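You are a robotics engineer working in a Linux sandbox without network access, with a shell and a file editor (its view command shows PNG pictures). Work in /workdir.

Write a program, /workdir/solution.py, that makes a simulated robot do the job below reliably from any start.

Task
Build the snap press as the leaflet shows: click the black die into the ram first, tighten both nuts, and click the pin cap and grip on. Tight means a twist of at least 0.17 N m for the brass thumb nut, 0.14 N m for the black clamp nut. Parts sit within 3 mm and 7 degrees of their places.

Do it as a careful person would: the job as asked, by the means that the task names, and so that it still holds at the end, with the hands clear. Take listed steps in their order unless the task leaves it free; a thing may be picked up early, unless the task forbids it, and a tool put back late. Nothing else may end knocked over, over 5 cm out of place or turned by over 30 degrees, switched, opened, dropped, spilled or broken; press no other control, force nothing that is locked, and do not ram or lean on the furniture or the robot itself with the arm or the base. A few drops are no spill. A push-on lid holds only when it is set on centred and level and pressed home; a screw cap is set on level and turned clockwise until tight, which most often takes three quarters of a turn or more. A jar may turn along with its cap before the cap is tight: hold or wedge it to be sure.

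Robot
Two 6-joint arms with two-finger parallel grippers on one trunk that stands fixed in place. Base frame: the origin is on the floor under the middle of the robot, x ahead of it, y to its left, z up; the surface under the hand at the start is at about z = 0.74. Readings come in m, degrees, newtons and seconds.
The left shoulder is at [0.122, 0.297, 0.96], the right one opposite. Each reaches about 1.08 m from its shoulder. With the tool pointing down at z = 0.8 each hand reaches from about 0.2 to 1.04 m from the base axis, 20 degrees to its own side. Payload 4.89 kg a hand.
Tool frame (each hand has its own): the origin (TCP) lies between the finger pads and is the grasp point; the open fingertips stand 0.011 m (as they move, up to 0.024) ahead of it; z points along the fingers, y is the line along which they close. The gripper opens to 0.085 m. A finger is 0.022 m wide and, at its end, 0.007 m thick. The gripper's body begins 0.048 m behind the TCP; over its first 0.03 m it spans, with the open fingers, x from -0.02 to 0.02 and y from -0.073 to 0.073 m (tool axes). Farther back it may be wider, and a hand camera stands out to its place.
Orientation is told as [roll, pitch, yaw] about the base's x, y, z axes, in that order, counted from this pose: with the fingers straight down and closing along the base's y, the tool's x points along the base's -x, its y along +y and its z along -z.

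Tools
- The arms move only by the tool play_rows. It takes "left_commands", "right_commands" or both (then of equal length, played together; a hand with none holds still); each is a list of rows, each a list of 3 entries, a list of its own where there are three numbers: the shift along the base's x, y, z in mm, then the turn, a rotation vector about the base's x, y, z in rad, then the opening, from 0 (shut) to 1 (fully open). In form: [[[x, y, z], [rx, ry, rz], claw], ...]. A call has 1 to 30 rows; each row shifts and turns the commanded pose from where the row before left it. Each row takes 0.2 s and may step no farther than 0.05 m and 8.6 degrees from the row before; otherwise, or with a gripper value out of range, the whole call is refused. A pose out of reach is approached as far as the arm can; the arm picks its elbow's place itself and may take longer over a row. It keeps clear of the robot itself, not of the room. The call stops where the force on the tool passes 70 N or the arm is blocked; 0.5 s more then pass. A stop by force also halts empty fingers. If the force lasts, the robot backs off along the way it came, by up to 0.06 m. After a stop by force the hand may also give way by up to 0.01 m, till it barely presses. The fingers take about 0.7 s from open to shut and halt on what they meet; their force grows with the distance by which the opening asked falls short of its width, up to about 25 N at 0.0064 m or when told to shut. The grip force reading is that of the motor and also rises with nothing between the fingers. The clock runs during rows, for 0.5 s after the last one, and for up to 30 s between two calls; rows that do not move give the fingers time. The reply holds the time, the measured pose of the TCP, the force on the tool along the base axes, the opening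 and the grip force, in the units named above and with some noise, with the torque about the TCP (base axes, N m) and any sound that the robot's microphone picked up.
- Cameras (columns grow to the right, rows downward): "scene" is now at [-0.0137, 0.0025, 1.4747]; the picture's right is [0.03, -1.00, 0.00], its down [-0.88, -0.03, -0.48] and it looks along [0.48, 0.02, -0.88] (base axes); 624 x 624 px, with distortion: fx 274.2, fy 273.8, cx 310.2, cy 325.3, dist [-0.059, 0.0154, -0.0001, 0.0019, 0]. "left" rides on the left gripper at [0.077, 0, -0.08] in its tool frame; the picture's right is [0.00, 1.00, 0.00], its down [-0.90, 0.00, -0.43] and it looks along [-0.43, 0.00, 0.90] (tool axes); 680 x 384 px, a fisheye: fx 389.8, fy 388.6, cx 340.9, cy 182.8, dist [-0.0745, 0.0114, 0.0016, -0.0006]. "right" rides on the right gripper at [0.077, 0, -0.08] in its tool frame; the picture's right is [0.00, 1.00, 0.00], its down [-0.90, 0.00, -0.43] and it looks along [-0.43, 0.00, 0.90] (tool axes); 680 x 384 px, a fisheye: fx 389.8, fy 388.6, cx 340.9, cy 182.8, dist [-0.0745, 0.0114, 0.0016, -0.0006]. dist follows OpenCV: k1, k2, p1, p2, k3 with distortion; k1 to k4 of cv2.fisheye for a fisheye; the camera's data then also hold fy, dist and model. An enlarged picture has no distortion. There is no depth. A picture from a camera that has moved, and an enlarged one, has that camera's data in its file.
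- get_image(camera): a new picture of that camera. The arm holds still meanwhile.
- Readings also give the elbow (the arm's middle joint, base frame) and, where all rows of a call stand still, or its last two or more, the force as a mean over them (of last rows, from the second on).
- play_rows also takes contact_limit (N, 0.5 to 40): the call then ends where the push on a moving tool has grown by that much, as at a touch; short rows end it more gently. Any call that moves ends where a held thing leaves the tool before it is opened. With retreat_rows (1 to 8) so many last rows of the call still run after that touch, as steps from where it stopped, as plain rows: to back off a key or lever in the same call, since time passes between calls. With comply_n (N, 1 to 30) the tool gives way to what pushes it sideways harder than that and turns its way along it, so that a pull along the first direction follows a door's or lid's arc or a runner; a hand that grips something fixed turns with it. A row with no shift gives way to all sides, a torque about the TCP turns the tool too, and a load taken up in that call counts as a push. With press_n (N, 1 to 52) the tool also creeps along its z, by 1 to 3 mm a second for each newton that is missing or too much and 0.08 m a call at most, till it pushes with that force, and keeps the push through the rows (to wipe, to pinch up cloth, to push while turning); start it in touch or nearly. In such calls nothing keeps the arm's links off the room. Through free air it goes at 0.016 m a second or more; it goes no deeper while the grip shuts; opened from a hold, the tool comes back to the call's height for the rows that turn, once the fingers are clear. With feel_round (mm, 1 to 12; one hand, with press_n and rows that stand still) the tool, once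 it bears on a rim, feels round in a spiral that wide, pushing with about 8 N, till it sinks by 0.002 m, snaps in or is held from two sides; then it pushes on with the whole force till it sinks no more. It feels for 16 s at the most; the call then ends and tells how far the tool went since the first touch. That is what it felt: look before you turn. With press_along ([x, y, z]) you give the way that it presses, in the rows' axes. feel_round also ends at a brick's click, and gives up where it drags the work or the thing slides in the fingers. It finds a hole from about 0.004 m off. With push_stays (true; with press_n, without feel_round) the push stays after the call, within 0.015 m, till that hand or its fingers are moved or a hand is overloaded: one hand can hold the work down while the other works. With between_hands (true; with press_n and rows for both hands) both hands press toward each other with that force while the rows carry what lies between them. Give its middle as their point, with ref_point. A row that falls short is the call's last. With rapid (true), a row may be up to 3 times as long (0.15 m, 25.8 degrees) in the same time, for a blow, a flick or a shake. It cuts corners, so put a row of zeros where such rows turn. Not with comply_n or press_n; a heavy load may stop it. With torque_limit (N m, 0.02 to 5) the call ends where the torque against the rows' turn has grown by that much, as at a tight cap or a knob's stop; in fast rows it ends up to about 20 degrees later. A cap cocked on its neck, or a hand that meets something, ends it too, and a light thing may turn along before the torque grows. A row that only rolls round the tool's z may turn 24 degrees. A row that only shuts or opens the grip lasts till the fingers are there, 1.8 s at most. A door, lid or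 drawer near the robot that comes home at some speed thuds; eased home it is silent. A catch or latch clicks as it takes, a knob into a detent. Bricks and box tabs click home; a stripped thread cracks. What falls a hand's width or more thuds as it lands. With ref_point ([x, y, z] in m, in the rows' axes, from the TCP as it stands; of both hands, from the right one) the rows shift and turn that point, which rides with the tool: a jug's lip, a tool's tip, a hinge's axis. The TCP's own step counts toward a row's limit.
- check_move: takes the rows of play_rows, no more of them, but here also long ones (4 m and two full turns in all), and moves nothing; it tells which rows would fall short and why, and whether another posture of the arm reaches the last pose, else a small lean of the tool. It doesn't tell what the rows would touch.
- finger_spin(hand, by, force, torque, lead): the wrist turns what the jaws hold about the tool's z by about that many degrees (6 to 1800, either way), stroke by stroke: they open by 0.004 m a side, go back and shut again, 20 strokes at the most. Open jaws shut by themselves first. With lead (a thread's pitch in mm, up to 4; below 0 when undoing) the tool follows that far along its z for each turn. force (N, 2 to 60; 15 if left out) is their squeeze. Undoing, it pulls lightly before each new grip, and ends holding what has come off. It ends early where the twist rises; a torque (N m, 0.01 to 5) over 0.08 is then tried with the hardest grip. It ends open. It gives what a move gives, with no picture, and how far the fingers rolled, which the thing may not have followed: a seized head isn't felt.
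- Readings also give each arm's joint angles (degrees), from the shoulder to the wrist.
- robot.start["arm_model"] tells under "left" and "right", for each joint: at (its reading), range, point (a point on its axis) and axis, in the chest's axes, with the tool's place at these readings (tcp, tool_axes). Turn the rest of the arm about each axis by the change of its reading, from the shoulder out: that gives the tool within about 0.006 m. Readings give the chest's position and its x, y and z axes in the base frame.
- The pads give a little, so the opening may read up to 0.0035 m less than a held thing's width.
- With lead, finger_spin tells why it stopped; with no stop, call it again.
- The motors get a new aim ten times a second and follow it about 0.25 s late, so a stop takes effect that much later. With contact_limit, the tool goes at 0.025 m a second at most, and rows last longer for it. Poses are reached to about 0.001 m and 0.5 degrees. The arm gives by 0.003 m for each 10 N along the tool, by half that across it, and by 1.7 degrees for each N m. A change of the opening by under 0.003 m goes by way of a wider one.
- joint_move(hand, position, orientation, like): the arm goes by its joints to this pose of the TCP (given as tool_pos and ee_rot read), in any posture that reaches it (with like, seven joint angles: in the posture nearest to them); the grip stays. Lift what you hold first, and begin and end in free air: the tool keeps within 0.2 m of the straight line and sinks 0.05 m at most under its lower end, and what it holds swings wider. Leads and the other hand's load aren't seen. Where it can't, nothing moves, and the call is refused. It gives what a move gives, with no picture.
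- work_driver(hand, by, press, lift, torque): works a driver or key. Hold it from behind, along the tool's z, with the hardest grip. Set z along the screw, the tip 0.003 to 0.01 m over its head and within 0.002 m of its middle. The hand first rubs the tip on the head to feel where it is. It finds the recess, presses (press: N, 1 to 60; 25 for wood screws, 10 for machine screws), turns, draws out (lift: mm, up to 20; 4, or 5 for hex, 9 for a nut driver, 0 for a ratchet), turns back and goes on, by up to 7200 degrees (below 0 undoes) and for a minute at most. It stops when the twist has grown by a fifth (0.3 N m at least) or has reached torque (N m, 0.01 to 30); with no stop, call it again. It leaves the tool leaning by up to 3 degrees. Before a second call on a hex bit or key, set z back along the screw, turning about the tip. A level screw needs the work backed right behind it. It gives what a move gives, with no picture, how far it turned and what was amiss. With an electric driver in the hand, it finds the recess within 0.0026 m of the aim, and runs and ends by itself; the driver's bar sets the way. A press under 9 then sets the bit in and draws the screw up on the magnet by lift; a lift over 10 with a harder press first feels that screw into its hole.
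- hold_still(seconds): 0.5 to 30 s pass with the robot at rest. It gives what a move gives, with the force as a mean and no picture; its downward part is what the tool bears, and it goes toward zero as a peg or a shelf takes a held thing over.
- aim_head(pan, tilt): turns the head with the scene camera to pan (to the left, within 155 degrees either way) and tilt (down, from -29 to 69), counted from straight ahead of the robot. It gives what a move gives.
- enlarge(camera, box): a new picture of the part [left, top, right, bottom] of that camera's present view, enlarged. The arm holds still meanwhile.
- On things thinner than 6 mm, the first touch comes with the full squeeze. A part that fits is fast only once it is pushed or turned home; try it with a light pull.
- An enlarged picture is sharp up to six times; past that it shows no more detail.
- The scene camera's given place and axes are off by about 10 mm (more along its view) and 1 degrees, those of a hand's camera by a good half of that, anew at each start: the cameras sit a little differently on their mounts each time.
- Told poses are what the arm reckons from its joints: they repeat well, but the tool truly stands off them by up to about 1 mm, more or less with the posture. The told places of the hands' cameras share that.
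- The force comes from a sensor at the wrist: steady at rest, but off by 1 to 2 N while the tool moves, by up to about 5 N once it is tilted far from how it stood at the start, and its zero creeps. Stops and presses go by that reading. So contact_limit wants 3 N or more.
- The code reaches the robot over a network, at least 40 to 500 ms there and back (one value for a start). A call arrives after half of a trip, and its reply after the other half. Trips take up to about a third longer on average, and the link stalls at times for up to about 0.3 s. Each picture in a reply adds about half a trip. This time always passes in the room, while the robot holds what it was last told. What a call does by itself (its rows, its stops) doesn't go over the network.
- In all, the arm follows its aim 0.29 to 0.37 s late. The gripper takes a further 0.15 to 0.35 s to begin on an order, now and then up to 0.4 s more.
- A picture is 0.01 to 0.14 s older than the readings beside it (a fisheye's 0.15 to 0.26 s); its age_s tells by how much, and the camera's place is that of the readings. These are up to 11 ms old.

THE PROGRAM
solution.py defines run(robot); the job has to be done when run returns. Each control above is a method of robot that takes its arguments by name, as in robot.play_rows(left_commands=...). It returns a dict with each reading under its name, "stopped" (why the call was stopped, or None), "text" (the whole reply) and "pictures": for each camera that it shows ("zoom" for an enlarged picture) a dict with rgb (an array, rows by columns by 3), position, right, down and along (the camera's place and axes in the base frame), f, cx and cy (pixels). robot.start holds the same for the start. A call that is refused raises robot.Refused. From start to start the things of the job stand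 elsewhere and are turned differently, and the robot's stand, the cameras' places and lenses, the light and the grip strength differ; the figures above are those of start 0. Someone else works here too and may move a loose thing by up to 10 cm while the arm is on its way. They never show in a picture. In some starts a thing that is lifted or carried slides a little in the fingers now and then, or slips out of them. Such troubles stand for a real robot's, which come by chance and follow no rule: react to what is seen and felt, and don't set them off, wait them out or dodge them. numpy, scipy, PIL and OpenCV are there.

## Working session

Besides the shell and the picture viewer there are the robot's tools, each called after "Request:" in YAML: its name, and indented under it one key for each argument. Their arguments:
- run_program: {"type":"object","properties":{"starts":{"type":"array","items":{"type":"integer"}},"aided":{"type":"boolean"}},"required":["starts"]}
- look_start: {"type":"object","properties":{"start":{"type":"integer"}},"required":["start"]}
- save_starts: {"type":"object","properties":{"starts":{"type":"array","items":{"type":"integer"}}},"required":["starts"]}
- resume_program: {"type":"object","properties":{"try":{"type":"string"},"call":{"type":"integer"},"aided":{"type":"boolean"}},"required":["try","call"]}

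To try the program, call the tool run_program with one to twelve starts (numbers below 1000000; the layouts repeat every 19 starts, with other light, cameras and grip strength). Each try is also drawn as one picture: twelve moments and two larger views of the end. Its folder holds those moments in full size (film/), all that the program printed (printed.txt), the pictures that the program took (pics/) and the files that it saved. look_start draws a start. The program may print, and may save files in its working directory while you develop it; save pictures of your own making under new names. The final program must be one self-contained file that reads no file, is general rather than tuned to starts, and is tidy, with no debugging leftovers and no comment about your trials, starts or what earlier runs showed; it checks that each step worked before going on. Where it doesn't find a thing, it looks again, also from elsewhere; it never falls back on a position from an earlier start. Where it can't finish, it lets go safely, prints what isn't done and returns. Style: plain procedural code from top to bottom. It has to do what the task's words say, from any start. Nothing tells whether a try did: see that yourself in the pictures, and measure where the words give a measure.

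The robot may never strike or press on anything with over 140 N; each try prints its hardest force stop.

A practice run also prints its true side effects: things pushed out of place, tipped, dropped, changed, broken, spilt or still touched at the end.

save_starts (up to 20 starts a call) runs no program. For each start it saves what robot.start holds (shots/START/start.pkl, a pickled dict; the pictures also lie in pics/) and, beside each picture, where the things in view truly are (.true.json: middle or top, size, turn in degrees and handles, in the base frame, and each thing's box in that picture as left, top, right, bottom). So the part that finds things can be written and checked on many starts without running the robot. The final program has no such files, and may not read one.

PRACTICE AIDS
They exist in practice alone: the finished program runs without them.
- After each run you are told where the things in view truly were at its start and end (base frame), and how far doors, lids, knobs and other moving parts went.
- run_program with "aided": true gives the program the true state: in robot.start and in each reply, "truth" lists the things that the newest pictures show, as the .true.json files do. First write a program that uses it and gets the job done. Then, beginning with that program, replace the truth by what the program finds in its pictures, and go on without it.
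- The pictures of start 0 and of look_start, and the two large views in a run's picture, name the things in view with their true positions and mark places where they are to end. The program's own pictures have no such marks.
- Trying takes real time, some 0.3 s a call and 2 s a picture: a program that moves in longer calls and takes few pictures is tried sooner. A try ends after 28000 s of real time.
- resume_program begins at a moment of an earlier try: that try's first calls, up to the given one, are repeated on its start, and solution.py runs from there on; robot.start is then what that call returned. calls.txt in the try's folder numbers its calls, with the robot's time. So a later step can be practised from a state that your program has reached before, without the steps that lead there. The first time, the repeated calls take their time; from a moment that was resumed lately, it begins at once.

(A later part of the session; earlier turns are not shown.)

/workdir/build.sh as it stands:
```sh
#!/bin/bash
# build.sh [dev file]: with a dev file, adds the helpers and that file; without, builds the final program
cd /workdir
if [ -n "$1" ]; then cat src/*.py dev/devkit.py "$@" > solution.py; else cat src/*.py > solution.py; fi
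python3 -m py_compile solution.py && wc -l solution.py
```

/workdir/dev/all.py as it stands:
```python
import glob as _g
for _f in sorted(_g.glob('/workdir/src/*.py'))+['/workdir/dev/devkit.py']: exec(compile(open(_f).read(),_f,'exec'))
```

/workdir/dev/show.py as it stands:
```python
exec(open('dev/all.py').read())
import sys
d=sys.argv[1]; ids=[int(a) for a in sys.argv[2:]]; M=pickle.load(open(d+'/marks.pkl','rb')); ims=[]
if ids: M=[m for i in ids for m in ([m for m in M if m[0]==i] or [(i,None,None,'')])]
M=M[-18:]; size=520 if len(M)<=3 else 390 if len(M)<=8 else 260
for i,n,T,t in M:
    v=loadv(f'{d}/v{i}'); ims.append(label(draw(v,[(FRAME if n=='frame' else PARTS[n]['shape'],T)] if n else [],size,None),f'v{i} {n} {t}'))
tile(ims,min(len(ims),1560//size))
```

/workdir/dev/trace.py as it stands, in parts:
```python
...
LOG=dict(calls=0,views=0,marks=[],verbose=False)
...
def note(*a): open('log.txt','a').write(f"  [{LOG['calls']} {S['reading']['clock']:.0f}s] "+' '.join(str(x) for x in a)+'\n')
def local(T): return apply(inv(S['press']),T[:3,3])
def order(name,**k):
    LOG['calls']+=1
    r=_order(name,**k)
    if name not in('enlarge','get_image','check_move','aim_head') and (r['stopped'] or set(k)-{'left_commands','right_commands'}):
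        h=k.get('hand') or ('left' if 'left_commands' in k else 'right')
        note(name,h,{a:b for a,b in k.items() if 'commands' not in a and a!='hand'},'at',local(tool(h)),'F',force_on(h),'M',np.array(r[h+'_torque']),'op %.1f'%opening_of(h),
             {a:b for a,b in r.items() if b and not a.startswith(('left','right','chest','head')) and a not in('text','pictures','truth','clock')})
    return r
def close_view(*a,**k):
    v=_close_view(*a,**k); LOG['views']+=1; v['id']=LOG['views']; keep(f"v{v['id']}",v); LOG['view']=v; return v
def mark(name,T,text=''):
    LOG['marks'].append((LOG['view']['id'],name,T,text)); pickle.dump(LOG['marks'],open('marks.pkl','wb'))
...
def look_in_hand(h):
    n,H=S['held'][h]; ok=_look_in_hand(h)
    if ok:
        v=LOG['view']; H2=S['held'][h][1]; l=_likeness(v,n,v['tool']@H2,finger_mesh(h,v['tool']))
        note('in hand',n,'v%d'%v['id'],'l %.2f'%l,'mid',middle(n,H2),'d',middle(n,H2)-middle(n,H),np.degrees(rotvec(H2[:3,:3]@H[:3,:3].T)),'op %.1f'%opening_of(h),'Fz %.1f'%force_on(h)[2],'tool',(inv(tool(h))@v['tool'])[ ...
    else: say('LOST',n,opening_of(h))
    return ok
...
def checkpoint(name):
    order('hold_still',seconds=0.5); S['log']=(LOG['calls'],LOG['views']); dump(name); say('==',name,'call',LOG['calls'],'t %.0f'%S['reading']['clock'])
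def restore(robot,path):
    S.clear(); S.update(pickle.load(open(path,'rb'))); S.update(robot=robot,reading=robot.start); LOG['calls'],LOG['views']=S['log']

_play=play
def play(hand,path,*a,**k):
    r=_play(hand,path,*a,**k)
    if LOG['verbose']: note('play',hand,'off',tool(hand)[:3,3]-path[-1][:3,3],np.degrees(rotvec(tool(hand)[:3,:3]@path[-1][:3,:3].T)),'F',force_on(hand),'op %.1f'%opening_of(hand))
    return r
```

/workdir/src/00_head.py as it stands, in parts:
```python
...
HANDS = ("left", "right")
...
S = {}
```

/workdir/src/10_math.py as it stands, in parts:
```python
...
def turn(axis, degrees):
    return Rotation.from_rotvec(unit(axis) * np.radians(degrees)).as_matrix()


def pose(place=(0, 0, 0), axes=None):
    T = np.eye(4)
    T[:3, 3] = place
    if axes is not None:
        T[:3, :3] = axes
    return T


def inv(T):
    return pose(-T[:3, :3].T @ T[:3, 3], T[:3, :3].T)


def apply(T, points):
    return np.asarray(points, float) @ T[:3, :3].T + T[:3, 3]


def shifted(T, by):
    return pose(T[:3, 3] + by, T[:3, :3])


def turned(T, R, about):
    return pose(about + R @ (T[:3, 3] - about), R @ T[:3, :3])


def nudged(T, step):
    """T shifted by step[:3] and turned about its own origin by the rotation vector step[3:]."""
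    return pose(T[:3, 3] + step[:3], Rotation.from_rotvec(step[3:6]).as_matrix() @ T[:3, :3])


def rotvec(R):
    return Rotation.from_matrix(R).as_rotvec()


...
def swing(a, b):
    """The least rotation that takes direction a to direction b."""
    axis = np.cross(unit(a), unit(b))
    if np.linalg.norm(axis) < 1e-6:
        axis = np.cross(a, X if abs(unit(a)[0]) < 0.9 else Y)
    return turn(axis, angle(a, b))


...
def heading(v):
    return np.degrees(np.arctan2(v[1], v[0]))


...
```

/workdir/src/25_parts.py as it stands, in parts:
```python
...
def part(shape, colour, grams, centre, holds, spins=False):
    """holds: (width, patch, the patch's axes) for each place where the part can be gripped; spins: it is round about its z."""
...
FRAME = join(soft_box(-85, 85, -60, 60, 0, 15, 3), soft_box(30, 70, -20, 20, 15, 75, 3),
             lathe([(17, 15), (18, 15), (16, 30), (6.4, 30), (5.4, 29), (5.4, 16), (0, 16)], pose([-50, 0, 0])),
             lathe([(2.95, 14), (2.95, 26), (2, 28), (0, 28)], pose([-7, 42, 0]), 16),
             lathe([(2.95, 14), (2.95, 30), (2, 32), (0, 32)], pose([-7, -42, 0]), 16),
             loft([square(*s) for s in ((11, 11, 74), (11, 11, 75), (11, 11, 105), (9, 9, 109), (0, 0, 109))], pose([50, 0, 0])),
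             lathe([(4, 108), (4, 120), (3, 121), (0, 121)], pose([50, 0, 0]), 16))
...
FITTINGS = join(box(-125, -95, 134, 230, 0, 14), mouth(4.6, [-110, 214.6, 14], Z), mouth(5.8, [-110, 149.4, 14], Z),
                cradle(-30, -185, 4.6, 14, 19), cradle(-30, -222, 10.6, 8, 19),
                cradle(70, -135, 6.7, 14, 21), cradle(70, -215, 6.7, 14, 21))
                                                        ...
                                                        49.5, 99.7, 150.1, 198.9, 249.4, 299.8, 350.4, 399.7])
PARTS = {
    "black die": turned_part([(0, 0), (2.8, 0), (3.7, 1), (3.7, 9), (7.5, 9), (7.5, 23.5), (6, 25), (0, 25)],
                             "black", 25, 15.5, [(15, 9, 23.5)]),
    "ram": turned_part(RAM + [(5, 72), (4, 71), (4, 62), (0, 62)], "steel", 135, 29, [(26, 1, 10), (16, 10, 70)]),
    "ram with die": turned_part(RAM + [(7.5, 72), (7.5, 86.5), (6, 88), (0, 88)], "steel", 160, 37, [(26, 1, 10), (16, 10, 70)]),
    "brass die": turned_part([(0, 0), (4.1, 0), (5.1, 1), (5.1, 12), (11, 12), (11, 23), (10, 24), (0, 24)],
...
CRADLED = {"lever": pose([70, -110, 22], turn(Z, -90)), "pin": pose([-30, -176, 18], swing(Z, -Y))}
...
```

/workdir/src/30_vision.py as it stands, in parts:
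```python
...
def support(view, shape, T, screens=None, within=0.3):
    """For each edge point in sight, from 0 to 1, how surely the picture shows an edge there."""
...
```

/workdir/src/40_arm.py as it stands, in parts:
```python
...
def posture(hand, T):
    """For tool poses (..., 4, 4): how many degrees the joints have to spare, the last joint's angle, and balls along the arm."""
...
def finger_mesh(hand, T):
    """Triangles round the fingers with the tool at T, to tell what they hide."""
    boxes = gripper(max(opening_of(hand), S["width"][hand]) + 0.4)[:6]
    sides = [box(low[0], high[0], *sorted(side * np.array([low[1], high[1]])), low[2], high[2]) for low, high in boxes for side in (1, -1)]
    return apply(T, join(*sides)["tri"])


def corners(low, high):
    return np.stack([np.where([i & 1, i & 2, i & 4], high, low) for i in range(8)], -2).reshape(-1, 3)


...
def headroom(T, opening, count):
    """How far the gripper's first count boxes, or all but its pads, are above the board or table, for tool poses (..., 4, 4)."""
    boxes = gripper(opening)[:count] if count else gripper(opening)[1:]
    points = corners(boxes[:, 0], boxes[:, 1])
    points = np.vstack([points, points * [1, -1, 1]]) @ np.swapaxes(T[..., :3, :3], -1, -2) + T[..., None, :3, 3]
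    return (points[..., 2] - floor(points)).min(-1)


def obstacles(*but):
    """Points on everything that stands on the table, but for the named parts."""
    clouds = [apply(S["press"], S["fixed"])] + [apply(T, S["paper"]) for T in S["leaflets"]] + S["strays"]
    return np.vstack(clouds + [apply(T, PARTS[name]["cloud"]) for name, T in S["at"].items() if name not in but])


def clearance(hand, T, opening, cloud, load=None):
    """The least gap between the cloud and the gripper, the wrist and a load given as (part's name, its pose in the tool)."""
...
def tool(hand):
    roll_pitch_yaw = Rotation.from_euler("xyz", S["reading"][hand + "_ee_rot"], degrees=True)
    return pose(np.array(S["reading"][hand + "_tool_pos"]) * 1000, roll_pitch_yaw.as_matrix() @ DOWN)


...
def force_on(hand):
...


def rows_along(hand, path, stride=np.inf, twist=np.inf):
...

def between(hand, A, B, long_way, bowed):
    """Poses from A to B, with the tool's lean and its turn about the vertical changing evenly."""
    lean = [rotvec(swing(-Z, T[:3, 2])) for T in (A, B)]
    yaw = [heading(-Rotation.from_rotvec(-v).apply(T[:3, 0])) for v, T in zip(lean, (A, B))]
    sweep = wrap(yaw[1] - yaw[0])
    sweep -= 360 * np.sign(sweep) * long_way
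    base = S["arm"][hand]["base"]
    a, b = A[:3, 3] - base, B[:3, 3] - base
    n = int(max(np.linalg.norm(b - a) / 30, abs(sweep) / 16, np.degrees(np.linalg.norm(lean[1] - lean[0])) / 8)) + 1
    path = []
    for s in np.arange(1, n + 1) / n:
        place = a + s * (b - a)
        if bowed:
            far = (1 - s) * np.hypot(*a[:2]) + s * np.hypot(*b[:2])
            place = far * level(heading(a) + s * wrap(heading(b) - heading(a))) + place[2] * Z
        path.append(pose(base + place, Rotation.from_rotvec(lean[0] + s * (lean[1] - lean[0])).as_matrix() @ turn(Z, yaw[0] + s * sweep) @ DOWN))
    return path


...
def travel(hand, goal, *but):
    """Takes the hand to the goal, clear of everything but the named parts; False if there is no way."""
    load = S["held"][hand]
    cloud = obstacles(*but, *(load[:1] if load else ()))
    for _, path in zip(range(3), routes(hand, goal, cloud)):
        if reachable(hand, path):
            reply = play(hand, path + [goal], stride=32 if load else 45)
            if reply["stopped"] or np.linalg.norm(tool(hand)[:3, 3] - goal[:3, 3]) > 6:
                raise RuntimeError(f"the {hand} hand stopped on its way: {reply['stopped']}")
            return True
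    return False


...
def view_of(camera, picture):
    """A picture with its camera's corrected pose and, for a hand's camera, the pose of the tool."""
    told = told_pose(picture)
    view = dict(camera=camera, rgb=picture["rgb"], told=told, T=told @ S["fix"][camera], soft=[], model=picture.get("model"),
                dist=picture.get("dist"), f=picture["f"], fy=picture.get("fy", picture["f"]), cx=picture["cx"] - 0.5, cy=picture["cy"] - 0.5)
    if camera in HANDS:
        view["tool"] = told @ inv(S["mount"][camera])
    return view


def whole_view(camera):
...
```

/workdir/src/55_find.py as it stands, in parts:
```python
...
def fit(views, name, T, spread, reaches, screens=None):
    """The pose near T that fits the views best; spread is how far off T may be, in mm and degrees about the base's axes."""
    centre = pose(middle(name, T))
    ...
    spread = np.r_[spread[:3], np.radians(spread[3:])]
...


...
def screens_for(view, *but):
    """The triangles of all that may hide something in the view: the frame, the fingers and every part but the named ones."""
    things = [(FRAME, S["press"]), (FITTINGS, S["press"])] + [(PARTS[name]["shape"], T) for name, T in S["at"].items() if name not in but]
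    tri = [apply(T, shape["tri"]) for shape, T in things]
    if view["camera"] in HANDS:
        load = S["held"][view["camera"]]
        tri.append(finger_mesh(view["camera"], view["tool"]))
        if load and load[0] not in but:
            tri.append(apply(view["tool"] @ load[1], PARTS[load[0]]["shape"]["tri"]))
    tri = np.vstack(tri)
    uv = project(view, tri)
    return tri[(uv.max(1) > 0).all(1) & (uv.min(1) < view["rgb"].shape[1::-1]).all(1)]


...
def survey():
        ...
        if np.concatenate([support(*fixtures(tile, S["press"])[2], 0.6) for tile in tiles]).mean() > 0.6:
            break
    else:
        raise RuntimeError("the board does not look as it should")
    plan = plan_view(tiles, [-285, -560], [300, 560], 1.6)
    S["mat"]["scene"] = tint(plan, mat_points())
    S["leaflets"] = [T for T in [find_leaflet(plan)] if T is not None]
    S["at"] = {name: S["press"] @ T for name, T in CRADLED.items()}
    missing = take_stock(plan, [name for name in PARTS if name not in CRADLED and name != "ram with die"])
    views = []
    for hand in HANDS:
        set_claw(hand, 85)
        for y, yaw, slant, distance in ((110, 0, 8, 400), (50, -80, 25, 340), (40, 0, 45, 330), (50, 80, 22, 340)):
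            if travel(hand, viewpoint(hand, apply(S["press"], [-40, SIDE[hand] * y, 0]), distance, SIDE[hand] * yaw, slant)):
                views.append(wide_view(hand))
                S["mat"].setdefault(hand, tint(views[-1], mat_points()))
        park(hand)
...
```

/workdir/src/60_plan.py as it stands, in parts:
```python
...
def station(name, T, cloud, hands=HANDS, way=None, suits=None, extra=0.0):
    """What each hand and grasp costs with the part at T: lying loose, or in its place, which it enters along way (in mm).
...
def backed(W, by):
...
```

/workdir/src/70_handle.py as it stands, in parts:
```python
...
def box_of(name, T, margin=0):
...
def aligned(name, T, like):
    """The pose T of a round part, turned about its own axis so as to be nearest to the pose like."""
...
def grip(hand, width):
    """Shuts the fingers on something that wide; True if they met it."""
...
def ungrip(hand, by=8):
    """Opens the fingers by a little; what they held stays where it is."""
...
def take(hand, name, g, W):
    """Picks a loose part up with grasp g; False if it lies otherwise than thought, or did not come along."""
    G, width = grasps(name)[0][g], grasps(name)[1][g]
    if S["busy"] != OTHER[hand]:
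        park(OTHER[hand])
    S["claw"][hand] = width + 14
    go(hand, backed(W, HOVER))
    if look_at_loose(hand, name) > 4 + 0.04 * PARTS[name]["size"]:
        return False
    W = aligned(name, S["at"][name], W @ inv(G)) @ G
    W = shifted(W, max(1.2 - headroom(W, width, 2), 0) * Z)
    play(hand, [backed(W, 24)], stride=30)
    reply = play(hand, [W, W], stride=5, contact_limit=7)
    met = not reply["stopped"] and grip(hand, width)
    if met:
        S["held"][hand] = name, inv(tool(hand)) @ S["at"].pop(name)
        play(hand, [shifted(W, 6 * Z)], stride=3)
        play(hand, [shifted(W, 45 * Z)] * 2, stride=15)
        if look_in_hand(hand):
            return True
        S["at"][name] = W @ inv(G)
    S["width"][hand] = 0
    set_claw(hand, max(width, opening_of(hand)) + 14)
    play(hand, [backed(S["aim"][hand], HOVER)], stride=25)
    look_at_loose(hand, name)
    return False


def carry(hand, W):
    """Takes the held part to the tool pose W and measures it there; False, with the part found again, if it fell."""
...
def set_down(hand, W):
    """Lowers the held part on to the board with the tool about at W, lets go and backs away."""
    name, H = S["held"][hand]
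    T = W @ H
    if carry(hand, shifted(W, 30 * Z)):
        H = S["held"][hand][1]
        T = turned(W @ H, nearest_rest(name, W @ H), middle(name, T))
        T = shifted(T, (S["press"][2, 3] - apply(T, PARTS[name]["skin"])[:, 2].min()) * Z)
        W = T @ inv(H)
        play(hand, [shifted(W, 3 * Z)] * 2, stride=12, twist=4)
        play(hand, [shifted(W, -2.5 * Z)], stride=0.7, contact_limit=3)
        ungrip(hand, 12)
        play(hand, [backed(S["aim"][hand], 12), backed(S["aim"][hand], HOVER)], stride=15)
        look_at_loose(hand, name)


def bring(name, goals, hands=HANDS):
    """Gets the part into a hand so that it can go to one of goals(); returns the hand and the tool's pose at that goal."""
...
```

```bash
cd /workdir && python3 - <<'E'
p='src/40_arm.py'; s=open(p).read()
old=s[s.index('def play(hand'):s.index('def between(')]
new='''def play(hand, path, stride=45, twist=8.4, rest=1, **options):
    """Moves the tool through the poses and stays there for rest rows; returns the last reply."""
    rows = rows_along(hand, path + path[-1:] * rest, stride, twist)
    for i in range(0, len(rows), 30):
        reply = order("play_rows", **{hand + "_commands": rows[i:i + 30]}, **options)
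        if reply["stopped"]:
            break
    S["aim"][hand] = tool(hand) if reply["stopped"] or "press_n" in options else path[-1]
    return reply


def set_claw(hand, opening):
    S["claw"][hand] = float(np.clip(opening, 0, 85))
    return play(hand, [S["aim"][hand]], rest=0)


def shift_by(hand, by, stride=15, **options):
    return play(hand, [shifted(S["aim"][hand], by)], stride, **options)


def settle(hand, goal, way):
    """Brings the measured pose of the tool to the goal, from close by, coming to it along the way that it is to go on."""
    for _ in range(3):
        play(hand, [shifted(goal, -3 * way), shifted(goal, -1.5 * way), goal], stride=10, twist=3)
        S["aim"][hand], off = tool(hand), inv(goal) @ tool(hand)
        if np.linalg.norm(np.cross(goal[:3, :3] @ off[:3, 3], way)) < 0.4 and np.linalg.norm(rotvec(off[:3, :3])) < 0.007:
            break


'''
s=s.replace(old,new)
s=s.replace('''            reply = play(hand, path + [goal], stride=32 if load else 45)
''','''            reply = play(hand, path, stride=32 if load else 45, rest=2)
            S["aim"][hand] = tool(hand)
''')
s=s.replace('''    if camera in HANDS:
        view["tool"] = told @ inv(S["mount"][camera])
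''','''    if camera in HANDS:
        off = inv(tool(camera) @ S["mount"][camera]) @ told
        S["mount"][camera] = S["mount"][camera] @ nudged(np.eye(4), 0.15 * np.r_[off[:3, 3], rotvec(off[:3, :3])])
        view["tool"] = told @ inv(S["mount"][camera])
''')
open(p,'w').write(s)

p='src/70_handle.py'; s=open(p).read()
s=s.replace('''    W = aligned(name, S["at"][name], W @ inv(G)) @ G
    W = shifted(W, max(1.2 - headroom(W, width, 2), 0) * Z)
    play(hand, [backed(W, 24)], stride=30)
    reply = play(hand, [W, W], stride=5, contact_limit=7)
    met = not reply["stopped"] and grip(hand, width)
    if met:
        S["held"][hand] = name, inv(tool(hand)) @ S["at"].pop(name)
        play(hand, [shifted(W, 6 * Z)], stride=3)
        play(hand, [shifted(W, 45 * Z)] * 2, stride=15)
        if look_in_hand(hand):
            return True
        S["at"][name] = W @ inv(G)
''','''    T = aligned(name, S["at"][name], W @ inv(G))
    W = shifted(T @ G, max(1.2 - headroom(T @ G, width, 2), 0) * Z)
    play(hand, [backed(W, 24)], stride=30)
    if not play(hand, [W], stride=5, contact_limit=7)["stopped"] and grip(hand, width):
        del S["at"][name]
        H = inv(tool(hand)) @ T
        H = turned(H, swing(H[:3, :3] @ G[:3, 1], Y), np.zeros(3))
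        S["held"][hand] = name, shifted(H, -apply(H, G[:3, 3])[1] * Y)
        play(hand, [shifted(W, h * Z) for h in (2, 5, 12, 45)], stride=15)
        if look_in_hand(hand):
            return True
        S["at"][name] = T
''')
s=s.replace("play(hand, [shifted(W, 3 * Z)] * 2, stride=12, twist=4)","play(hand, [shifted(W, 3 * Z)], stride=12, twist=4)")
open(p,'w').write(s)

p='src/55_find.py'; s=open(p).read()
s=s.replace('''    things = [(FRAME, S["press"]), (FITTINGS, S["press"])] + [(PARTS[name]["shape"], T) for name, T in S["at"].items() if name not in but]
''','''    things = [(PARTS[name]["shape"], T) for name, T in dict(S["at"], frame=S["press"]).items() if name not in but] + [(FITTINGS, S["press"])]
''')
s=s.replace('''[name for name in PARTS if name not in CRADLED and name != "ram with die"]''','''[name for name in PARTS if name not in (*CRADLED, "frame", "ram with die")]''')
open(p,'w').write(s)
p='src/25_parts.py'; s=open(p).read()
s=s.replace('''PARTS = {
''','''PARTS = {
    "frame": part(FRAME, "blue", 3000, [0, 0, 15], []),
''')
open(p,'w').write(s)
E
cat > src/80_build.py <<'E'


# ---------------------------------------------------------------- putting parts in place

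def pose_of(name):
    return S["press"] if name == "frame" else S["at"][name]


def sight(hand, name, points):
    """The pose of the frame, or of a part that is in place, as the hand's camera sees it near the points."""
    view = close_view(hand, points)
    spread = dict(frame=[1, 1, 0.3, 0.1, 0.1, 0.15], head=[1, 1, 0.3, 0.3, 0.3, 2], lever=[1, 1, 1, 0.5, 3, 2]).get(name, [2, 2, 0.3, 0.2, 0.2, 0.2])
    return fit([view], name, pose_of(name), spread, (2.5, 2, 1.4, 1, 0.7, 0.5, 0.4), screens_for(view, name))


def press_on(hand, way, force, seconds, **options):
    return play(hand, [S["aim"][hand]], rest=int(5 * seconds), press_n=force, press_along=way.tolist(), **options)


def slide_in(hand, seat, way, depth, push):
    """Slides the held part along way into its seat, which it enters depth mm before; returns how far it stops short."""
    name, H = S["held"][hand]
    W = aligned(name, seat, tool(hand) @ H) @ inv(H)
    short = lambda: (W - tool(hand))[:3, 3] @ way
    settle(hand, shifted(W, -(depth + 3) * way), way)
    shift_by(hand, (short() + 3) * way, 1.5, rest=0, contact_limit=push)
    return short()


def fetch(name, seat, back, hands=HANDS, suits=None):
    """Brings a part to its seat but for the shift back; returns the hand that holds it."""
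    for _ in range(4):
        hand, W = bring(name, lambda: [station(name, seat(), obstacles(name), hands, -back, suits)], hands)
        if carry(hand, shifted(W, back)):
            return hand
    raise RuntimeError(f"the {name} keeps slipping from the fingers")


def withdraw(hand):
    ungrip(hand)
    play(hand, [backed(S["aim"][hand], 12), backed(S["aim"][hand], 45)], stride=15)
E
cat >> dev/trace.py <<'E'
_sight,_slide_in=sight,slide_in
def sight(h,n,p):
    old=pose_of(n); T=_sight(h,n,p); v=LOG['view']; s=support(v,PARTS[n]['shape'],T,screens_for(v,n)).mean()
    note('sight',n,'v%d'%v['id'],'s %.2f'%s,'d',T[:3,3]-old[:3,3],np.degrees(rotvec(T[:3,:3]@old[:3,:3].T))); mark(n,T,'sight %.2f'%s); return T
def slide_in(h,seat,*a,**k):
    r=_slide_in(h,seat,*a,**k); n,H=S['held'][h]; note('slid',n,'short %.2f'%r,'off',(tool(h)@H-seat)[:3,3],'origin',local(tool(h)@H)); return r
def shot(h,n,T=None):
    T=S['at'][n] if T is None else T; close_view(h,box_of(n,T,15)); mark(n,T,'shot')
E
sed -i "s/{a:b for a,b in r.items() if b and not a.startswith(('left','right','chest','head')) and a not in('text','pictures','truth','clock')})/{a:str(b)[:50 if a=='stopped' else 200] for a,b in r.items() if b and not a.startswith(('left','right','chest','head','stopped ')) and a not in('text','pictures','truth','clock')})/" dev/trace.py
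cat > dev/m2.py <<'E'
def run(robot):
    restore(robot,'/workdir/runs/010_start12/surveyed.state')
    S['aim']={h:tool(h) for h in HANDS}
    off=pose([0,0,63])
    hand=fetch('black die',lambda:S['at']['ram']@off,25*Z)
    S['at']['ram']=sight(hand,'ram',box_of('ram',S['at']['ram'],8))
    slide_in(hand,S['at']['ram']@off,-Z,9,8)
    checkpoint('die met')
    for f in (10,15,20,25,30,35):
        r=press_on(hand,-Z,f,2); note(np.array(r[hand+'_ft_force']),local(tool(hand)@S['held'][hand][1]))
        if 'click' in r['text']: note(r['text'][-200:]); break
    order('hold_still',seconds=1)
    shift_by(hand,8*Z,2); order('hold_still',seconds=1); shot(hand,'ram with die',shifted(S['at']['ram'],8*Z))
    shift_by(hand,-10*Z,1,contact_limit=3)
    withdraw(hand); del S['at']['black die']; S['at']['ram with die']=S['at'].pop('ram'); shot(hand,'ram with die')
    checkpoint('die in')
    off=pose([-50,0,18])
    hand=fetch('brass die',lambda:S['press']@off,27*Z)
    P=sight(hand,'frame',apply(S['press'],corners([-75,-25,15],[-25,25,30])))
    slide_in(hand,P@off,-Z,12,10); withdraw(hand); shot(hand,'brass die')
    checkpoint('brass in')
    off=pose([-7,0,15])
    hand=fetch('edge guide',lambda:S['press']@off,32*Z)
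    P=sight(hand,'frame',apply(S['press'],corners([-85,-60,0],[30,60,30])))
    slide_in(hand,P@off,-Z,17,10); withdraw(hand); shot(hand,'edge guide')
    checkpoint('guide in')
E
./build.sh dev/trace.py dev/m2.py
```

```text
1626 solution.py
```

Request:
resume_program:
  try: "010_start12"
  call: 47

```text
start 12: the program ran to its end; ended at 216 s after 77 calls; force stops 0; side effects: none; picture: runs/012_start12/film.png
truly, at the start (base frame, m): brass die middle [0.528, 0.069, 0.761], turned -43.0 degrees; edge guide middle [0.336, -0.008, 0.76], turned 119.0 degrees; press head middle [0.555, 0.212, 0.796], turned 124.0 degrees; return spring middle [0.509, 0.376, 0.763], turned 155.0 degrees; ram middle [0.616, 0.373, 0.785], turned 135.0 degrees; press lever middle [0.607, -0.232, 0.771], turned 0.0 degrees; pivot pin middle [0.507, -0.253, 0.767], turned -103.0 degrees; brass thumb nut middle [0.634, -0.359, 0.757], turned -168.0 degrees; black clamp nut middle [0.45, -0.289, 0.757], turned -152.0 degrees; black die middle [0.587, 0.309, 0.761], turned 136.0 degrees; lever grip middle [0.488, -0.414, 0.779], turned 157.0 degrees; pin cap middle [0.429, -0.428, 0.757], turned -21.0 degrees; press frame middle [0.537, -0.05, 0.809], turned -90.0 degrees; snap press leaflet middle [0.782, -0.08, 0.873], turned -91.0 degrees; snap press kit board middle [0.507, -0.05, 0.755], turned -90.0 degrees
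truly, at the end (base frame, m): brass die middle [0.487, -0.049, 0.779], turned -46.0 degrees; edge guide middle [0.528, -0.05, 0.779], turned -90.0 degrees; press head middle [0.555, 0.212, 0.796], turned 124.0 degrees; return spring middle [0.509, 0.376, 0.763], turned 155.0 degrees; ram middle [0.617, 0.374, 0.785], turned 135.0 degrees; press lever middle [0.607, -0.232, 0.771], turned 0.0 degrees; pivot pin middle [0.507, -0.253, 0.767], turned -103.0 degrees; brass thumb nut middle [0.634, -0.359, 0.757], turned -168.0 degrees; black clamp nut middle [0.45, -0.289, 0.757], turned -152.0 degrees; black die middle [0.617, 0.374, 0.825], turned 125.0 degrees; lever grip middle [0.488, -0.414, 0.779], turned 157.0 degrees; pin cap middle [0.429, -0.428, 0.757], turned -21.0 degrees; press frame middle [0.537, -0.05, 0.809], turned -90.0 degrees; snap press kit board middle [0.507, -0.05, 0.755], turned -90.0 degrees; snap press leaflet middle [0.782, -0.08, 0.873], turned -91.0 degrees
== die met call 64 t 101
== die in call 79 t 130
== brass in call 100 t 170
== guide in call 124 t 216
```

```bash
cd /workdir && d=$(ls -d runs/* | tail -1) && cut -c1-330 $d/log.txt; python3 dev/show.py $d
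```

```text
  [47 73s] plan black die (np.float64(0.7308485164535611), np.int64(0), [('left', 0), ('left', 0)]) 3.8s
  [50 82s] loose black die v17 l 1.12 moved 1.2 [-1.18 -0.08  0.  ] at [ 49.03 359.25   0.  ] tilt 0.0
  [52 86s] play_rows left {'contact_limit': 7} at [ 48.62 359.68  35.8 ] F [ 0.3 -0.7  0.2] M [0.09 0.05 0.02] op 29.5 {}
  [55 89s] in hand black die v18 l 1.07 mid [-0.19 -0.02 20.19] d [-0.02 -0.02 -0.11] [ 0.05 -0.07 -0.  ] op 14.9 Fz -0.5 tool [-0.   -0.07  0.27]
  [58 92s] in hand black die v19 l 1.08 mid [-0.17 -0.08 20.19] d [ 0.02 -0.06  0.  ] [ 0.06  0.05 -0.  ] op 14.9 Fz -0.6 tool [ 0.07 -0.1   0.02]
  [59 92s] sight ram v20 s 0.71 d [-1.42  0.03 -0.12] [ 0.08 -0.16  0.  ]
  [63 100s] play_rows left {'contact_limit': 8} at [ 77.85 423.85  98.6 ] F [-1.4 -0.5  7.2] M [-0.02  0.06  0.02] op 14.9 {'heard': 'snap'}
  [63 100s] slid black die short -0.05 off [ 0.14  0.43 -0.05] origin [ 77.87 423.88  62.91]
  [64 101s] hold_still right {'seconds': 0.5} at [ -96.38 -461.3   339.6 ] F [ 0.67 -0.56 -0.3 ] M [0.08 0.07 0.  ] op 85.2 {}
== die met call 64 t 101
  [65 104s] play_rows left {'press_n': 10, 'press_along': [-0.0, -0.0, -1.0]} at [ 78.05 423.75  98.5 ] F [-1.73 -0.41  9.53] M [0.03 0.08 0.02] op 14.9 {}
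  [65 104s] [-1.8 -0.5 10. ] [ 78.13 423.79  62.81]
  [66 107s] play_rows left {'press_n': 15, 'press_along': [-0.0, -0.0, -1.0]} at [ 78.45 423.55  98.6 ] F [-2.54 -0.47 14.18] M [0.02 0.09 0.01] op 14.9 {}
  [66 107s] [-2.5 -0.5 14.8] [ 78.53 423.59  62.91]
  [67 110s] play_rows left {'press_n': 20, 'press_along': [-0.0, -0.0, -1.0]} at [ 78.65 423.85  98.2 ] F [-2.19 -0.88 19.17] M [0.06 0.   0.01] op 14.9 {}
  [67 110s] [-2.5 -0.9 21. ] [ 78.91 423.93  62.51]
  [68 113s] play_rows left {'press_n': 25, 'press_along': [-0.0, -0.0, -1.0]} at [ 79.25 423.86  94.2 ] F [-2.19 -1.09 22.72] M [0.03 0.03 0.02] op 14.9 {}
  [68 113s] [-2.5 -0.9 24.4] [ 79.53 423.88  58.51]
  [69 116s] play_rows left {'press_n': 30, 'press_along': [-0.0, -0.0, -1.0]} at [ 79.25 424.06  93.9 ] F [-2.25 -1.05 29.12] M [0.03 0.11 0.  ] op 14.9 {}
  [69 116s] [-1.9 -1.1 30.1] [ 79.59 424.09  58.21]
  [70 119s] play_rows left {'press_n': 35, 'press_along': [-0.0, -0.0, -1.0]} at [ 79.55 424.26  93.7 ] F [-2.74 -1.32 34.14] M [0.03 0.12 0.  ] op 14.9 {}
  [70 119s] [-2.6 -1.5 34.8] [ 79.96 424.24  58.01]
  [71 120s] hold_still right {'seconds': 1} at [ -97.28 -461.9   339.7 ] F [ 0.53 -0.57 -0.25] M [0.11 0.09 0.  ] op 85.2 {}
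  [73 124s] hold_still right {'seconds': 1} at [ -96.78 -461.6   339.6 ] F [ 0.91 -0.55 -0.73] M [ 0.06  0.09 -0.01] op 85.2 {}
  [75 126s] play_rows left {'contact_limit': 3} at [ 78.65 424.25  94.1 ] F [ 0.9 -0.9  2.1] M [0.08 0.03 0.02] op 14.9 {'stopped': 'stopped in row 4 (left hand): the force on the too', 'heard': 'pop'}
  [79 130s] hold_still right {'seconds': 0.5} at [ -96.18 -461.5   339.6 ] F [ 0.05  0.22 -0.5 ] M [-0.01  0.01 -0.01] op 85.2 {}
== die in call 79 t 130
  [79 130s] plan brass die (np.float64(1.5269914156513242), np.int64(0), [('right', 0), ('right', 0)]) 6.7s
  [85 149s] loose brass die v23 l 1.18 moved 0.7 [-0.6   0.35  0.14] at [ -9.43 119.35   0.14] tilt 0.0
  [87 153s] play_rows right {'contact_limit': 7} at [ -9.37 118.73  37.4 ] F [-0.3 -0.6 -0.2] M [ 0.08 -0.03  0.  ] op 36.4 {}
  [90 157s] in hand brass die v24 l 1.15 mid [ 0.1  -0.05 21.17] d [ 0.35 -0.05 -0.29] [ 0.13 -0.12  0.  ] op 22.1 Fz -2.1 tool [-0.21 -0.19  0.21]
  [93 160s] in hand brass die v25 l 1.16 mid [ 0.19 -0.01 21.06] d [ 0.09  0.04 -0.1 ] [0.12 0.07 0.  ] op 22.1 Fz -1.5 tool [-0.23  0.23  0.28]
  [94 160s] sight frame v26 s 0.75 d [-0.05  0.38 -0.01] [ 0.01 -0.02 -0.02]
  [96 165s] play_rows right {'contact_limit': 10} at [-50.06   0.42  55.5 ] F [ 0.2 -0.6  4.5] M [0.01 0.2  0.03] op 22.1 {}
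  [96 165s] slid brass die short 0.56 off [-0.21  0.11  0.56] origin [-50.27   0.51  18.54]
  [100 170s] hold_still right {'seconds': 0.5} at [-50.16   0.02  98.1 ] F [ 0.52  0.02 -1.2 ] M [ 0.    0.08 -0.01] op 30.4 {}
== brass in call 100 t 170
  [100 170s] plan edge guide (np.float64(1.29101231298431), np.int64(0), [('left', 6), ('left', 0)]) 0.0s
  [106 188s] loose edge guide v28 l 1.23 moved 7.8 [ 0.95 -0.58 -3.79] at [-203.03   38.85   -4.25] tilt 6.2
  [106 188s] plan edge guide (np.float64(1.4513742434187038), np.int64(0), [('left', 6), ('left', 0)]) 0.1s
  [109 190s] loose edge guide v29 l 1.23 moved 0.4 [ 0.07  0.   -0.29] at [-202.97   38.86   -4.54] tilt 6.1
  [111 194s] play_rows left {'contact_limit': 7} at [-186.29   51.57   24.9 ] F [-0.4 -0.8  0.1] M [ 0.1  -0.06  0.04] op 58.3 {}
  [114 198s] in hand edge guide v30 l 1.10 mid [-16.74  -0.17  24.64] d [-1.04 -0.17 -0.12] [ 0.12  0.34 -0.03] op 43.9 Fz -2.5 tool [ 0.97  0.08 -0.15]
  [117 205s] in hand edge guide v31 l 1.19 mid [-17.14  -0.24  24.99] d [-0.4  -0.07  0.35] [-0.07 -0.58  0.02] op 43.9 Fz -2.0 tool [-0.45  0.15  0.08]
  [118 205s] sight frame v32 s 0.76 d [ 0.76  0.09 -0.09] [ 0.01 -0.03 -0.  ]
  [120 210s] play_rows left {'contact_limit': 10} at [-28.06   0.28  44.4 ] F [-0.7 -0.5  4. ] M [ 0.37 -0.11  0.03] op 43.9 {}
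  [120 210s] slid edge guide short -0.54 off [ 0.2   0.14 -0.44] origin [-6.05  0.23 14.47]
  [124 216s] hold_still right {'seconds': 0.5} at [ -96.75 -470.6   341.2 ] F [ 0.46 -0.57 -0.44] M [ 0.08  0.06 -0.01] op 30.4 {}
== guide in call 124 t 216
```

View /workdir/pics/a.png

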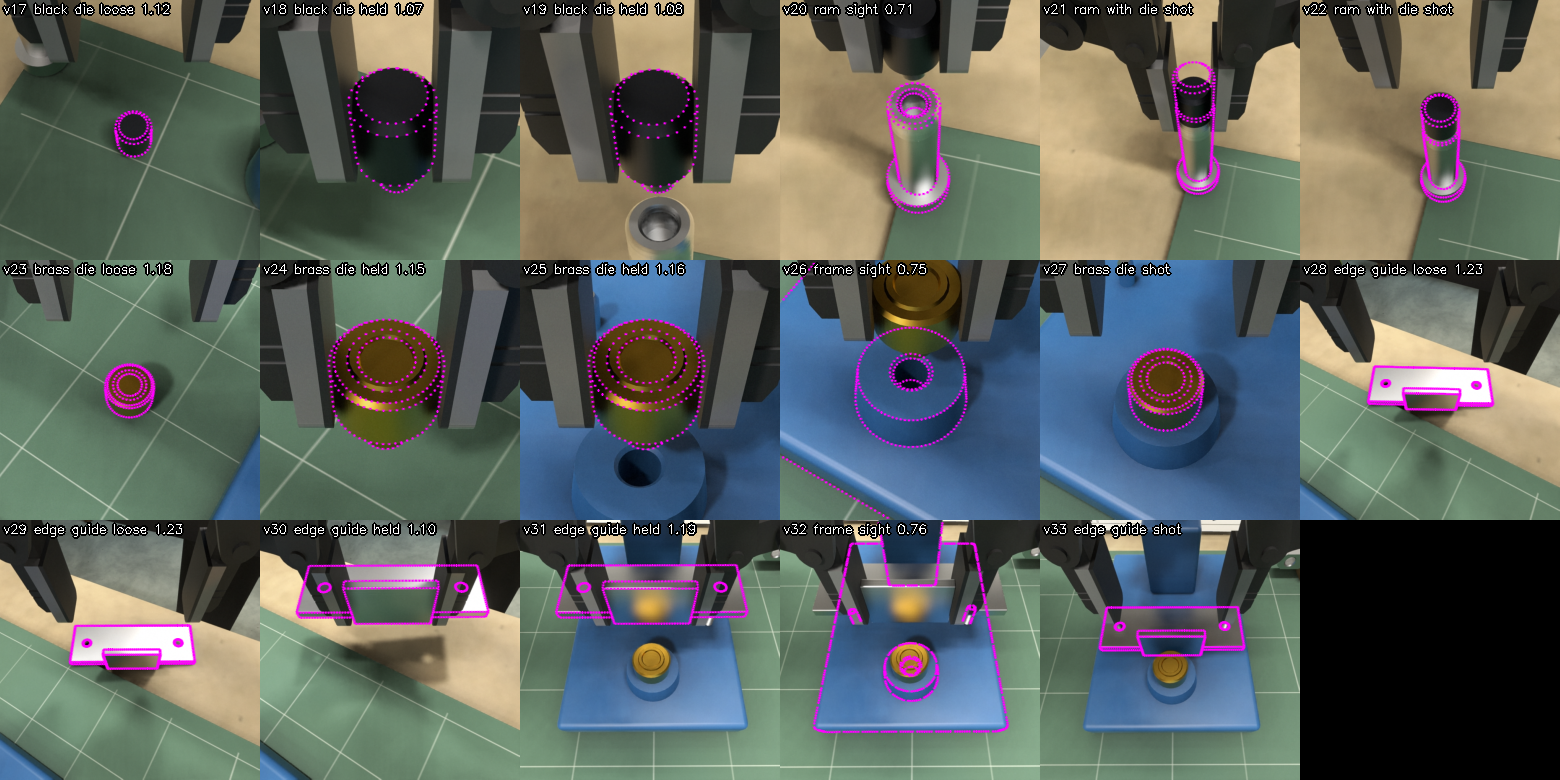

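```bash
cd /workdir; sed -n 60,80p runs/012_start12/calls.txt
```

```text
60 94.0 s play_rows
61 95.6 s play_rows
62 97.1 s play_rows
63 100.0 s play_rows
64 101.2 s hold_still
65 104.1 s play_rows
66 107.0 s play_rows
67 110.0 s play_rows
68 112.9 s play_rows
69 115.8 s play_rows
70 118.8 s play_rows
71 120.4 s hold_still
72 122.3 s play_rows
73 123.9 s hold_still
74 124.0 s enlarge
75 125.5 s play_rows
76 126.8 s play_rows
77 128.5 s play_rows
78 128.6 s enlarge
79 129.8 s hold_still
80 137.0 s check_move
```

```bash
cd /workdir && sed -i "s/and (r\['stopped'\] or set(k)-{'left_commands','right_commands'}):/and (r['stopped'] or r.get('heard') or set(k)-{'left_commands','right_commands'}):/; s/h=k.get('hand') or ('left' if 'left_commands' in k else 'right')/h=LOG['hand']=k.get('hand') or ('left' if 'left_commands' in k else 'right' if 'right_commands' in k else LOG.get('hand','right'))/" dev/trace.py
cat > dev/m2.py <<'E'
def run(robot):
    restore(robot,'/workdir/runs/012_start12/die met.state'); LOG['verbose']=True
    hand=LOG['hand']='left'; n,H=S['held'][hand]
    def st(): 
        order('hold_still',seconds=1); T=tool(hand)@H@pose([0,0,-63]); v=close_view(hand,box_of('ram with die',T,10)); 
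        U=fit([v],'ram',T,[1,1,4,1,1,1],(4,3,2,1,.6),finger_mesh(hand,v['tool'])); note('ram rel',(U-T)[:3,3],local(U)); mark('ram with die',U)
    st()
    shift_by(hand,8*Z,2); st()
    shift_by(hand,20*Z,5); st()
    shift_by(hand,-24*Z,5); shift_by(hand,-6*Z,1,contact_limit=3); st()
    for f in (12,18):
        r=press_on(hand,-Z,f,2); st()
    shift_by(hand,12*Z,2); st()
    shift_by(hand,-14*Z,1,contact_limit=3); st()
E
./build.sh dev/trace.py dev/m2.py
cat > dev/last.sh <<'E'
#!/bin/bash
# last.sh [n lines]: the log of the newest run, and its overlays in pics/a.png
cd /workdir; d=$(ls -d runs/* | tail -1); echo $d; tail -${1:-200} $d/log.txt | cut -c1-${2:-300}; python3 dev/show.py $d
E
chmod +x dev/last.sh
```

```text
1614 solution.py
```

Request:
resume_program:
  try: "012_start12"
  call: 64

```text
start 12: the program ran to its end; ended at 133 s after 24 calls; force stops 0; side effects: sp upper die is still touched; picture: runs/013_start12/film.png
truly, at the start (base frame, m): brass die middle [0.528, 0.069, 0.761], turned -43.0 degrees; edge guide middle [0.336, -0.008, 0.76], turned 119.0 degrees; press head middle [0.555, 0.212, 0.796], turned 124.0 degrees; return spring middle [0.509, 0.376, 0.763], turned 155.0 degrees; ram middle [0.616, 0.373, 0.785], turned 135.0 degrees; press lever middle [0.607, -0.232, 0.771], turned 0.0 degrees; pivot pin middle [0.507, -0.253, 0.767], turned -103.0 degrees; brass thumb nut middle [0.634, -0.359, 0.757], turned -168.0 degrees; black clamp nut middle [0.45, -0.289, 0.757], turned -152.0 degrees; black die middle [0.587, 0.309, 0.761], turned 136.0 degrees; lever grip middle [0.488, -0.414, 0.779], turned 157.0 degrees; pin cap middle [0.429, -0.428, 0.757], turned -21.0 degrees; press frame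 middle [0.537, -0.05, 0.809], turned -90.0 degrees; snap press leaflet middle [0.782, -0.08, 0.873], turned -91.0 degrees; snap press kit board middle [0.507, -0.05, 0.755], turned -90.0 degrees
truly, at the end (base frame, m): brass die middle [0.528, 0.069, 0.761], turned -43.0 degrees; edge guide middle [0.336, -0.008, 0.76], turned 119.0 degrees; press head middle [0.555, 0.212, 0.796], turned 124.0 degrees; return spring middle [0.509, 0.376, 0.763], turned 155.0 degrees; ram middle [0.616, 0.374, 0.785], turned 135.0 degrees; press lever middle [0.607, -0.232, 0.771], turned 0.0 degrees; pivot pin middle [0.507, -0.253, 0.767], turned -103.0 degrees; brass thumb nut middle [0.634, -0.359, 0.757], turned -168.0 degrees; black clamp nut middle [0.45, -0.289, 0.757], turned -152.0 degrees; black die middle [0.616, 0.374, 0.825], turned 125.0 degrees; lever grip middle [0.488, -0.414, 0.779], turned 157.0 degrees; pin cap middle [0.429, -0.428, 0.757], turned -21.0 degrees; press frame middle [0.537, -0.05, 0.809], turned -90.0 degrees; snap press kit board middle [0.507, -0.05, 0.755], turned -90.0 degrees
```

```bash
cd /workdir && dev/last.sh
```

```text
runs/013_start12
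  [65 103s] hold_still left {'seconds': 1} at [ 77.75 423.75  98.6 ] F [-1.34 -0.49  6.95] M [-0.01  0.05  0.02] op 14.9 {}
  [66 103s] ram rel [ 0.42 -0.3  -0.41] [ 78.04 423.54  -0.51]
  [67 105s] play left off [-0.2  -0.2  -0.15] [0. 0. 0.] F [-0.4  0.  -2.1] op 14.9
  [68 107s] hold_still left {'seconds': 1} at [ 77.65 423.95 103.5 ] F [-0.31 -0.21 -2.23] M [ 0.02 -0.02  0.  ] op 14.9 {}
  [69 107s] ram rel [ 0.43 -0.59 -0.36] [ 77.77 423.41   4.44]
  [70 109s] play left off [ 0.   -0.2   0.15] [0. 0. 0.] F [ 0.5 -0.7 -2.2] op 14.9
  [71 110s] hold_still left {'seconds': 1} at [ 77.85 423.95 123.7 ] F [ 0.19 -0.79 -2.16] M [ 0.11 -0.03  0.  ] op 14.9 {}
  [72 110s] ram rel [ 0.45 -0.53 -0.45] [ 78.   423.48  24.56]
  [73 112s] play left off [-0.1  -0.3   0.05] [0. 0. 0.] F [ 0.5 -0.6 -1.3] op 14.9
  [74 114s] play_rows left {'contact_limit': 3} at [ 77.95 423.75  98.7 ] F [-0.4 -0.8  0. ] M [ 0.11 -0.01  0.02] op 14.9 {'stopped': 'stopped in row 4 (left hand): the force on the too'}
  [74 114s] play left off [ 0.1  -0.4   5.05] [0. 0. 0.] F [-0.4 -0.8  0. ] op 14.9
  [75 116s] hold_still left {'seconds': 1} at [ 77.95 423.75  98.7 ] F [-0.31 -0.79 -0.08] M [ 0.1  -0.02  0.01] op 14.9 {}
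  [76 116s] ram rel [ 0.51 -0.08 -0.02] [ 78.15 423.73  -0.01]
  [77 119s] play_rows left {'press_n': 12, 'press_along': [-0.0, -0.0, -1.0]} at [ 77.85 423.55  98.6 ] F [-2.06 -0.87  9.77] M [0.04 0.06 0.01] op 14.9 {}
  [77 119s] play left off [-0.1 -0.2 -0.1] [ 0.05 -0.19  0.  ] F [-2.06 -0.87  9.77] op 14.9
  [78 120s] hold_still left {'seconds': 1} at [ 77.95 423.65  98.6 ] F [-1.08 -0.62 11.21] M [0.02 0.05 0.01] op 14.9 {}
  [79 120s] ram rel [ 0.26 -0.33 -0.42] [ 78.24 423.45  -0.52]
  [80 124s] play_rows left {'press_n': 18, 'press_along': [-0.0, -0.0, -1.0]} at [ 78.65 423.75  98.6 ] F [-2.15 -0.71 15.97] M [0.03 0.17 0.  ] op 14.9 {}
  [80 124s] play left off [0.8 0.2 0. ] [0. 0. 0.] F [-2.15 -0.71 15.97] op 14.9
  [81 125s] hold_still left {'seconds': 1} at [ 78.75 423.75  98.6 ] F [-2.03 -0.64 16.54] M [0.   0.16 0.01] op 14.9 {}
  [82 125s] ram rel [ 0.11 -0.42 -0.56] [ 78.89 423.46  -0.65]
  [83 128s] play left off [-0.9 -0.1 -8.1] [-0.05  0.19 -0.  ] F [-0.4 -0.9 -1.9] op 14.9
  [84 129s] hold_still left {'seconds': 1} at [ 77.75 423.65 102.8 ] F [-0.52 -0.83 -2.31] M [ 0.12 -0.12  0.  ] op 14.9 {}
  [85 129s] ram rel [ 0.28  0.04 -0.37] [ 77.73 423.75   3.74]
  [86 132s] play_rows left {'contact_limit': 3} at [ 77.75 423.65  98.7 ] F [-0.2 -0.6  0.9] M [0.07 0.01 0.01] op 14.9 {'stopped': 'stopped in row 7 (left hand): the force on the too'}
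  [86 132s] play left off [-0.9 -0.1  2.1] [-0.05  0.19 -0.  ] F [-0.2 -0.6  0.9] op 14.9
  [87 133s] hold_still left {'seconds': 1} at [ 77.75 423.65  98.7 ] F [-0.29 -0.6   0.46] M [ 0.07 -0.01  0.01] op 14.9 {}
  [88 133s] ram rel [ 0.37  0.12 -0.57] [ 77.82 423.82  -0.56]
```

```bash
cd /workdir && cat >> src/80_build.py <<'E'


def relax(hand, idle):
    """Backs off till the tool hardly presses on anything; idle is the force that it reads in free air."""
    for _ in range(3):
        load, z = force_on(hand) - idle, tool(hand)[:3, 2]
        if np.linalg.norm(load) < 2.5:
            break
        shift_by(hand, 0.15 * load + 0.2 * (load @ z) * z, 4, rest=2)
    S["aim"][hand] = tool(hand)


def axial(W, G):
    """Only grasps from above the top of a round part, along its axis, will do."""
    return np.where((G[:, 2, 2] < -0.999) & (np.hypot(G[:, 0, 3], G[:, 1, 3]) < 1), 0, np.inf)


def free_sweep(hand, name, seat):
    """The tool's pose at the start of the longest clockwise stroke that it has room for on a nut, and that stroke in degrees."""
    cloud, H = obstacles(name), S["held"][hand][1]
    W = aligned(name, seat, tool(hand) @ H) @ inv(H)
    poses = [turned(W, turn(Z, -a), seat[:3, 3]) for a in range(0, 360, 3)]
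    spare, last, _ = posture(hand, np.array(poses))
    free = [room > 4 and min(clearance(hand, shifted(T, h * Z), S["width"][hand] + 6, cloud) for h in (0, 8)) > 1.2 for T, room in zip(poses, spare)]
    runs = [(free * 2 + [False]).index(False, i) - i for i in range(len(free))]
    return poses[np.argmax(runs)], 3 * (min(max(runs), 61) - 1)
E
cat > dev/m2.py <<'E'
def run(robot):
    restore(robot,'/workdir/runs/012_start12/guide in.state'); name='thumb nut'
    off=pose([-7,-42,19.7])
    hand=fetch(name,lambda:S['press']@off,28*Z,suits=axial)
    W,sweep=free_sweep(hand,name,S['press']@off); note('sweep',sweep,heading(W[:3,1]))
    carry(hand,shifted(W,28*Z))
    P=sight(hand,'frame',apply(S['press'],corners([-45,-62,0],[30,-15,32])))
    idle=force_on(hand)
    slide_in(hand,P@off,-Z,12.3,5); checkpoint('nut on stud')
    axis=(tool(hand)@S['held'][hand][1])[:3,3]; shot(hand,name,tool(hand)@S['held'][hand][1])
    press_on(hand,-Z,5,1.5)
    for k in range(8):
        A=S['aim'][hand]
        play(hand,[turned(A,turn(Z,-a),axis) for a in np.arange(6,sweep+1,6)],press_n=5,press_along=[0,0,-1],torque_limit=0.2)
        note('origin',local(tool(hand)@S['held'][hand][1]),heading(tool(hand)[:3,1]))
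        relax(hand,idle)
        set_claw(hand,S['width'][hand]+6)
        B=S['aim'][hand]; play(hand,[pose([A[0,3],A[1,3],B[2,3]],A[:3,:3])]); grip(hand,24)
    shot(hand,name,tool(hand)@S['held'][hand][1])
E
./build.sh dev/trace.py dev/m2.py
```

```text
1645 solution.py
```

Request:
resume_program:
  try: "012_start12"
  call: 124

```text
start 12: the program ran to its end; ended at 325 s after 65 calls; force stops 0; side effects: sp guide nut is still touched; picture: runs/014_start12/film.png
truly, at the start (base frame, m): brass die middle [0.528, 0.069, 0.761], turned -43.0 degrees; edge guide middle [0.336, -0.008, 0.76], turned 119.0 degrees; press head middle [0.555, 0.212, 0.796], turned 124.0 degrees; return spring middle [0.509, 0.376, 0.763], turned 155.0 degrees; ram middle [0.616, 0.373, 0.785], turned 135.0 degrees; press lever middle [0.607, -0.232, 0.771], turned 0.0 degrees; pivot pin middle [0.507, -0.253, 0.767], turned -103.0 degrees; brass thumb nut middle [0.634, -0.359, 0.757], turned -168.0 degrees; black clamp nut middle [0.45, -0.289, 0.757], turned -152.0 degrees; black die middle [0.587, 0.309, 0.761], turned 136.0 degrees; lever grip middle [0.488, -0.414, 0.779], turned 157.0 degrees; pin cap middle [0.429, -0.428, 0.757], turned -21.0 degrees; press frame middle [0.537, -0.05, 0.809], turned -90.0 degrees; snap press leaflet middle [0.782, -0.08, 0.873], turned -91.0 degrees; snap press kit board middle [0.507, -0.05, 0.755], turned -90.0 degrees
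truly, at the end (base frame, m): brass die middle [0.488, -0.049, 0.779], turned -46.0 degrees; edge guide middle [0.528, -0.049, 0.779], turned -90.0 degrees; press head middle [0.555, 0.212, 0.796], turned 124.0 degrees; return spring middle [0.509, 0.376, 0.763], turned 155.0 degrees; ram middle [0.617, 0.374, 0.785], turned 135.0 degrees; press lever middle [0.607, -0.232, 0.771], turned 0.0 degrees; pivot pin middle [0.507, -0.253, 0.767], turned -103.0 degrees; brass thumb nut middle [0.53, -0.092, 0.784], turned 13.0 degrees; black clamp nut middle [0.45, -0.289, 0.757], turned -152.0 degrees; black die middle [0.617, 0.374, 0.825], turned 125.0 degrees; lever grip middle [0.488, -0.414, 0.779], turned 157.0 degrees; pin cap middle [0.429, -0.428, 0.757], turned -21.0 degrees; press frame middle [0.537, -0.05, 0.809], turned -90.0 degrees; snap press kit board middle [0.507, -0.05, 0.755], turned -90.0 degrees; snap press leaflet middle [0.782, -0.08, 0.873], turned -91.0 degrees
== nut on stud call 144 t 253
```

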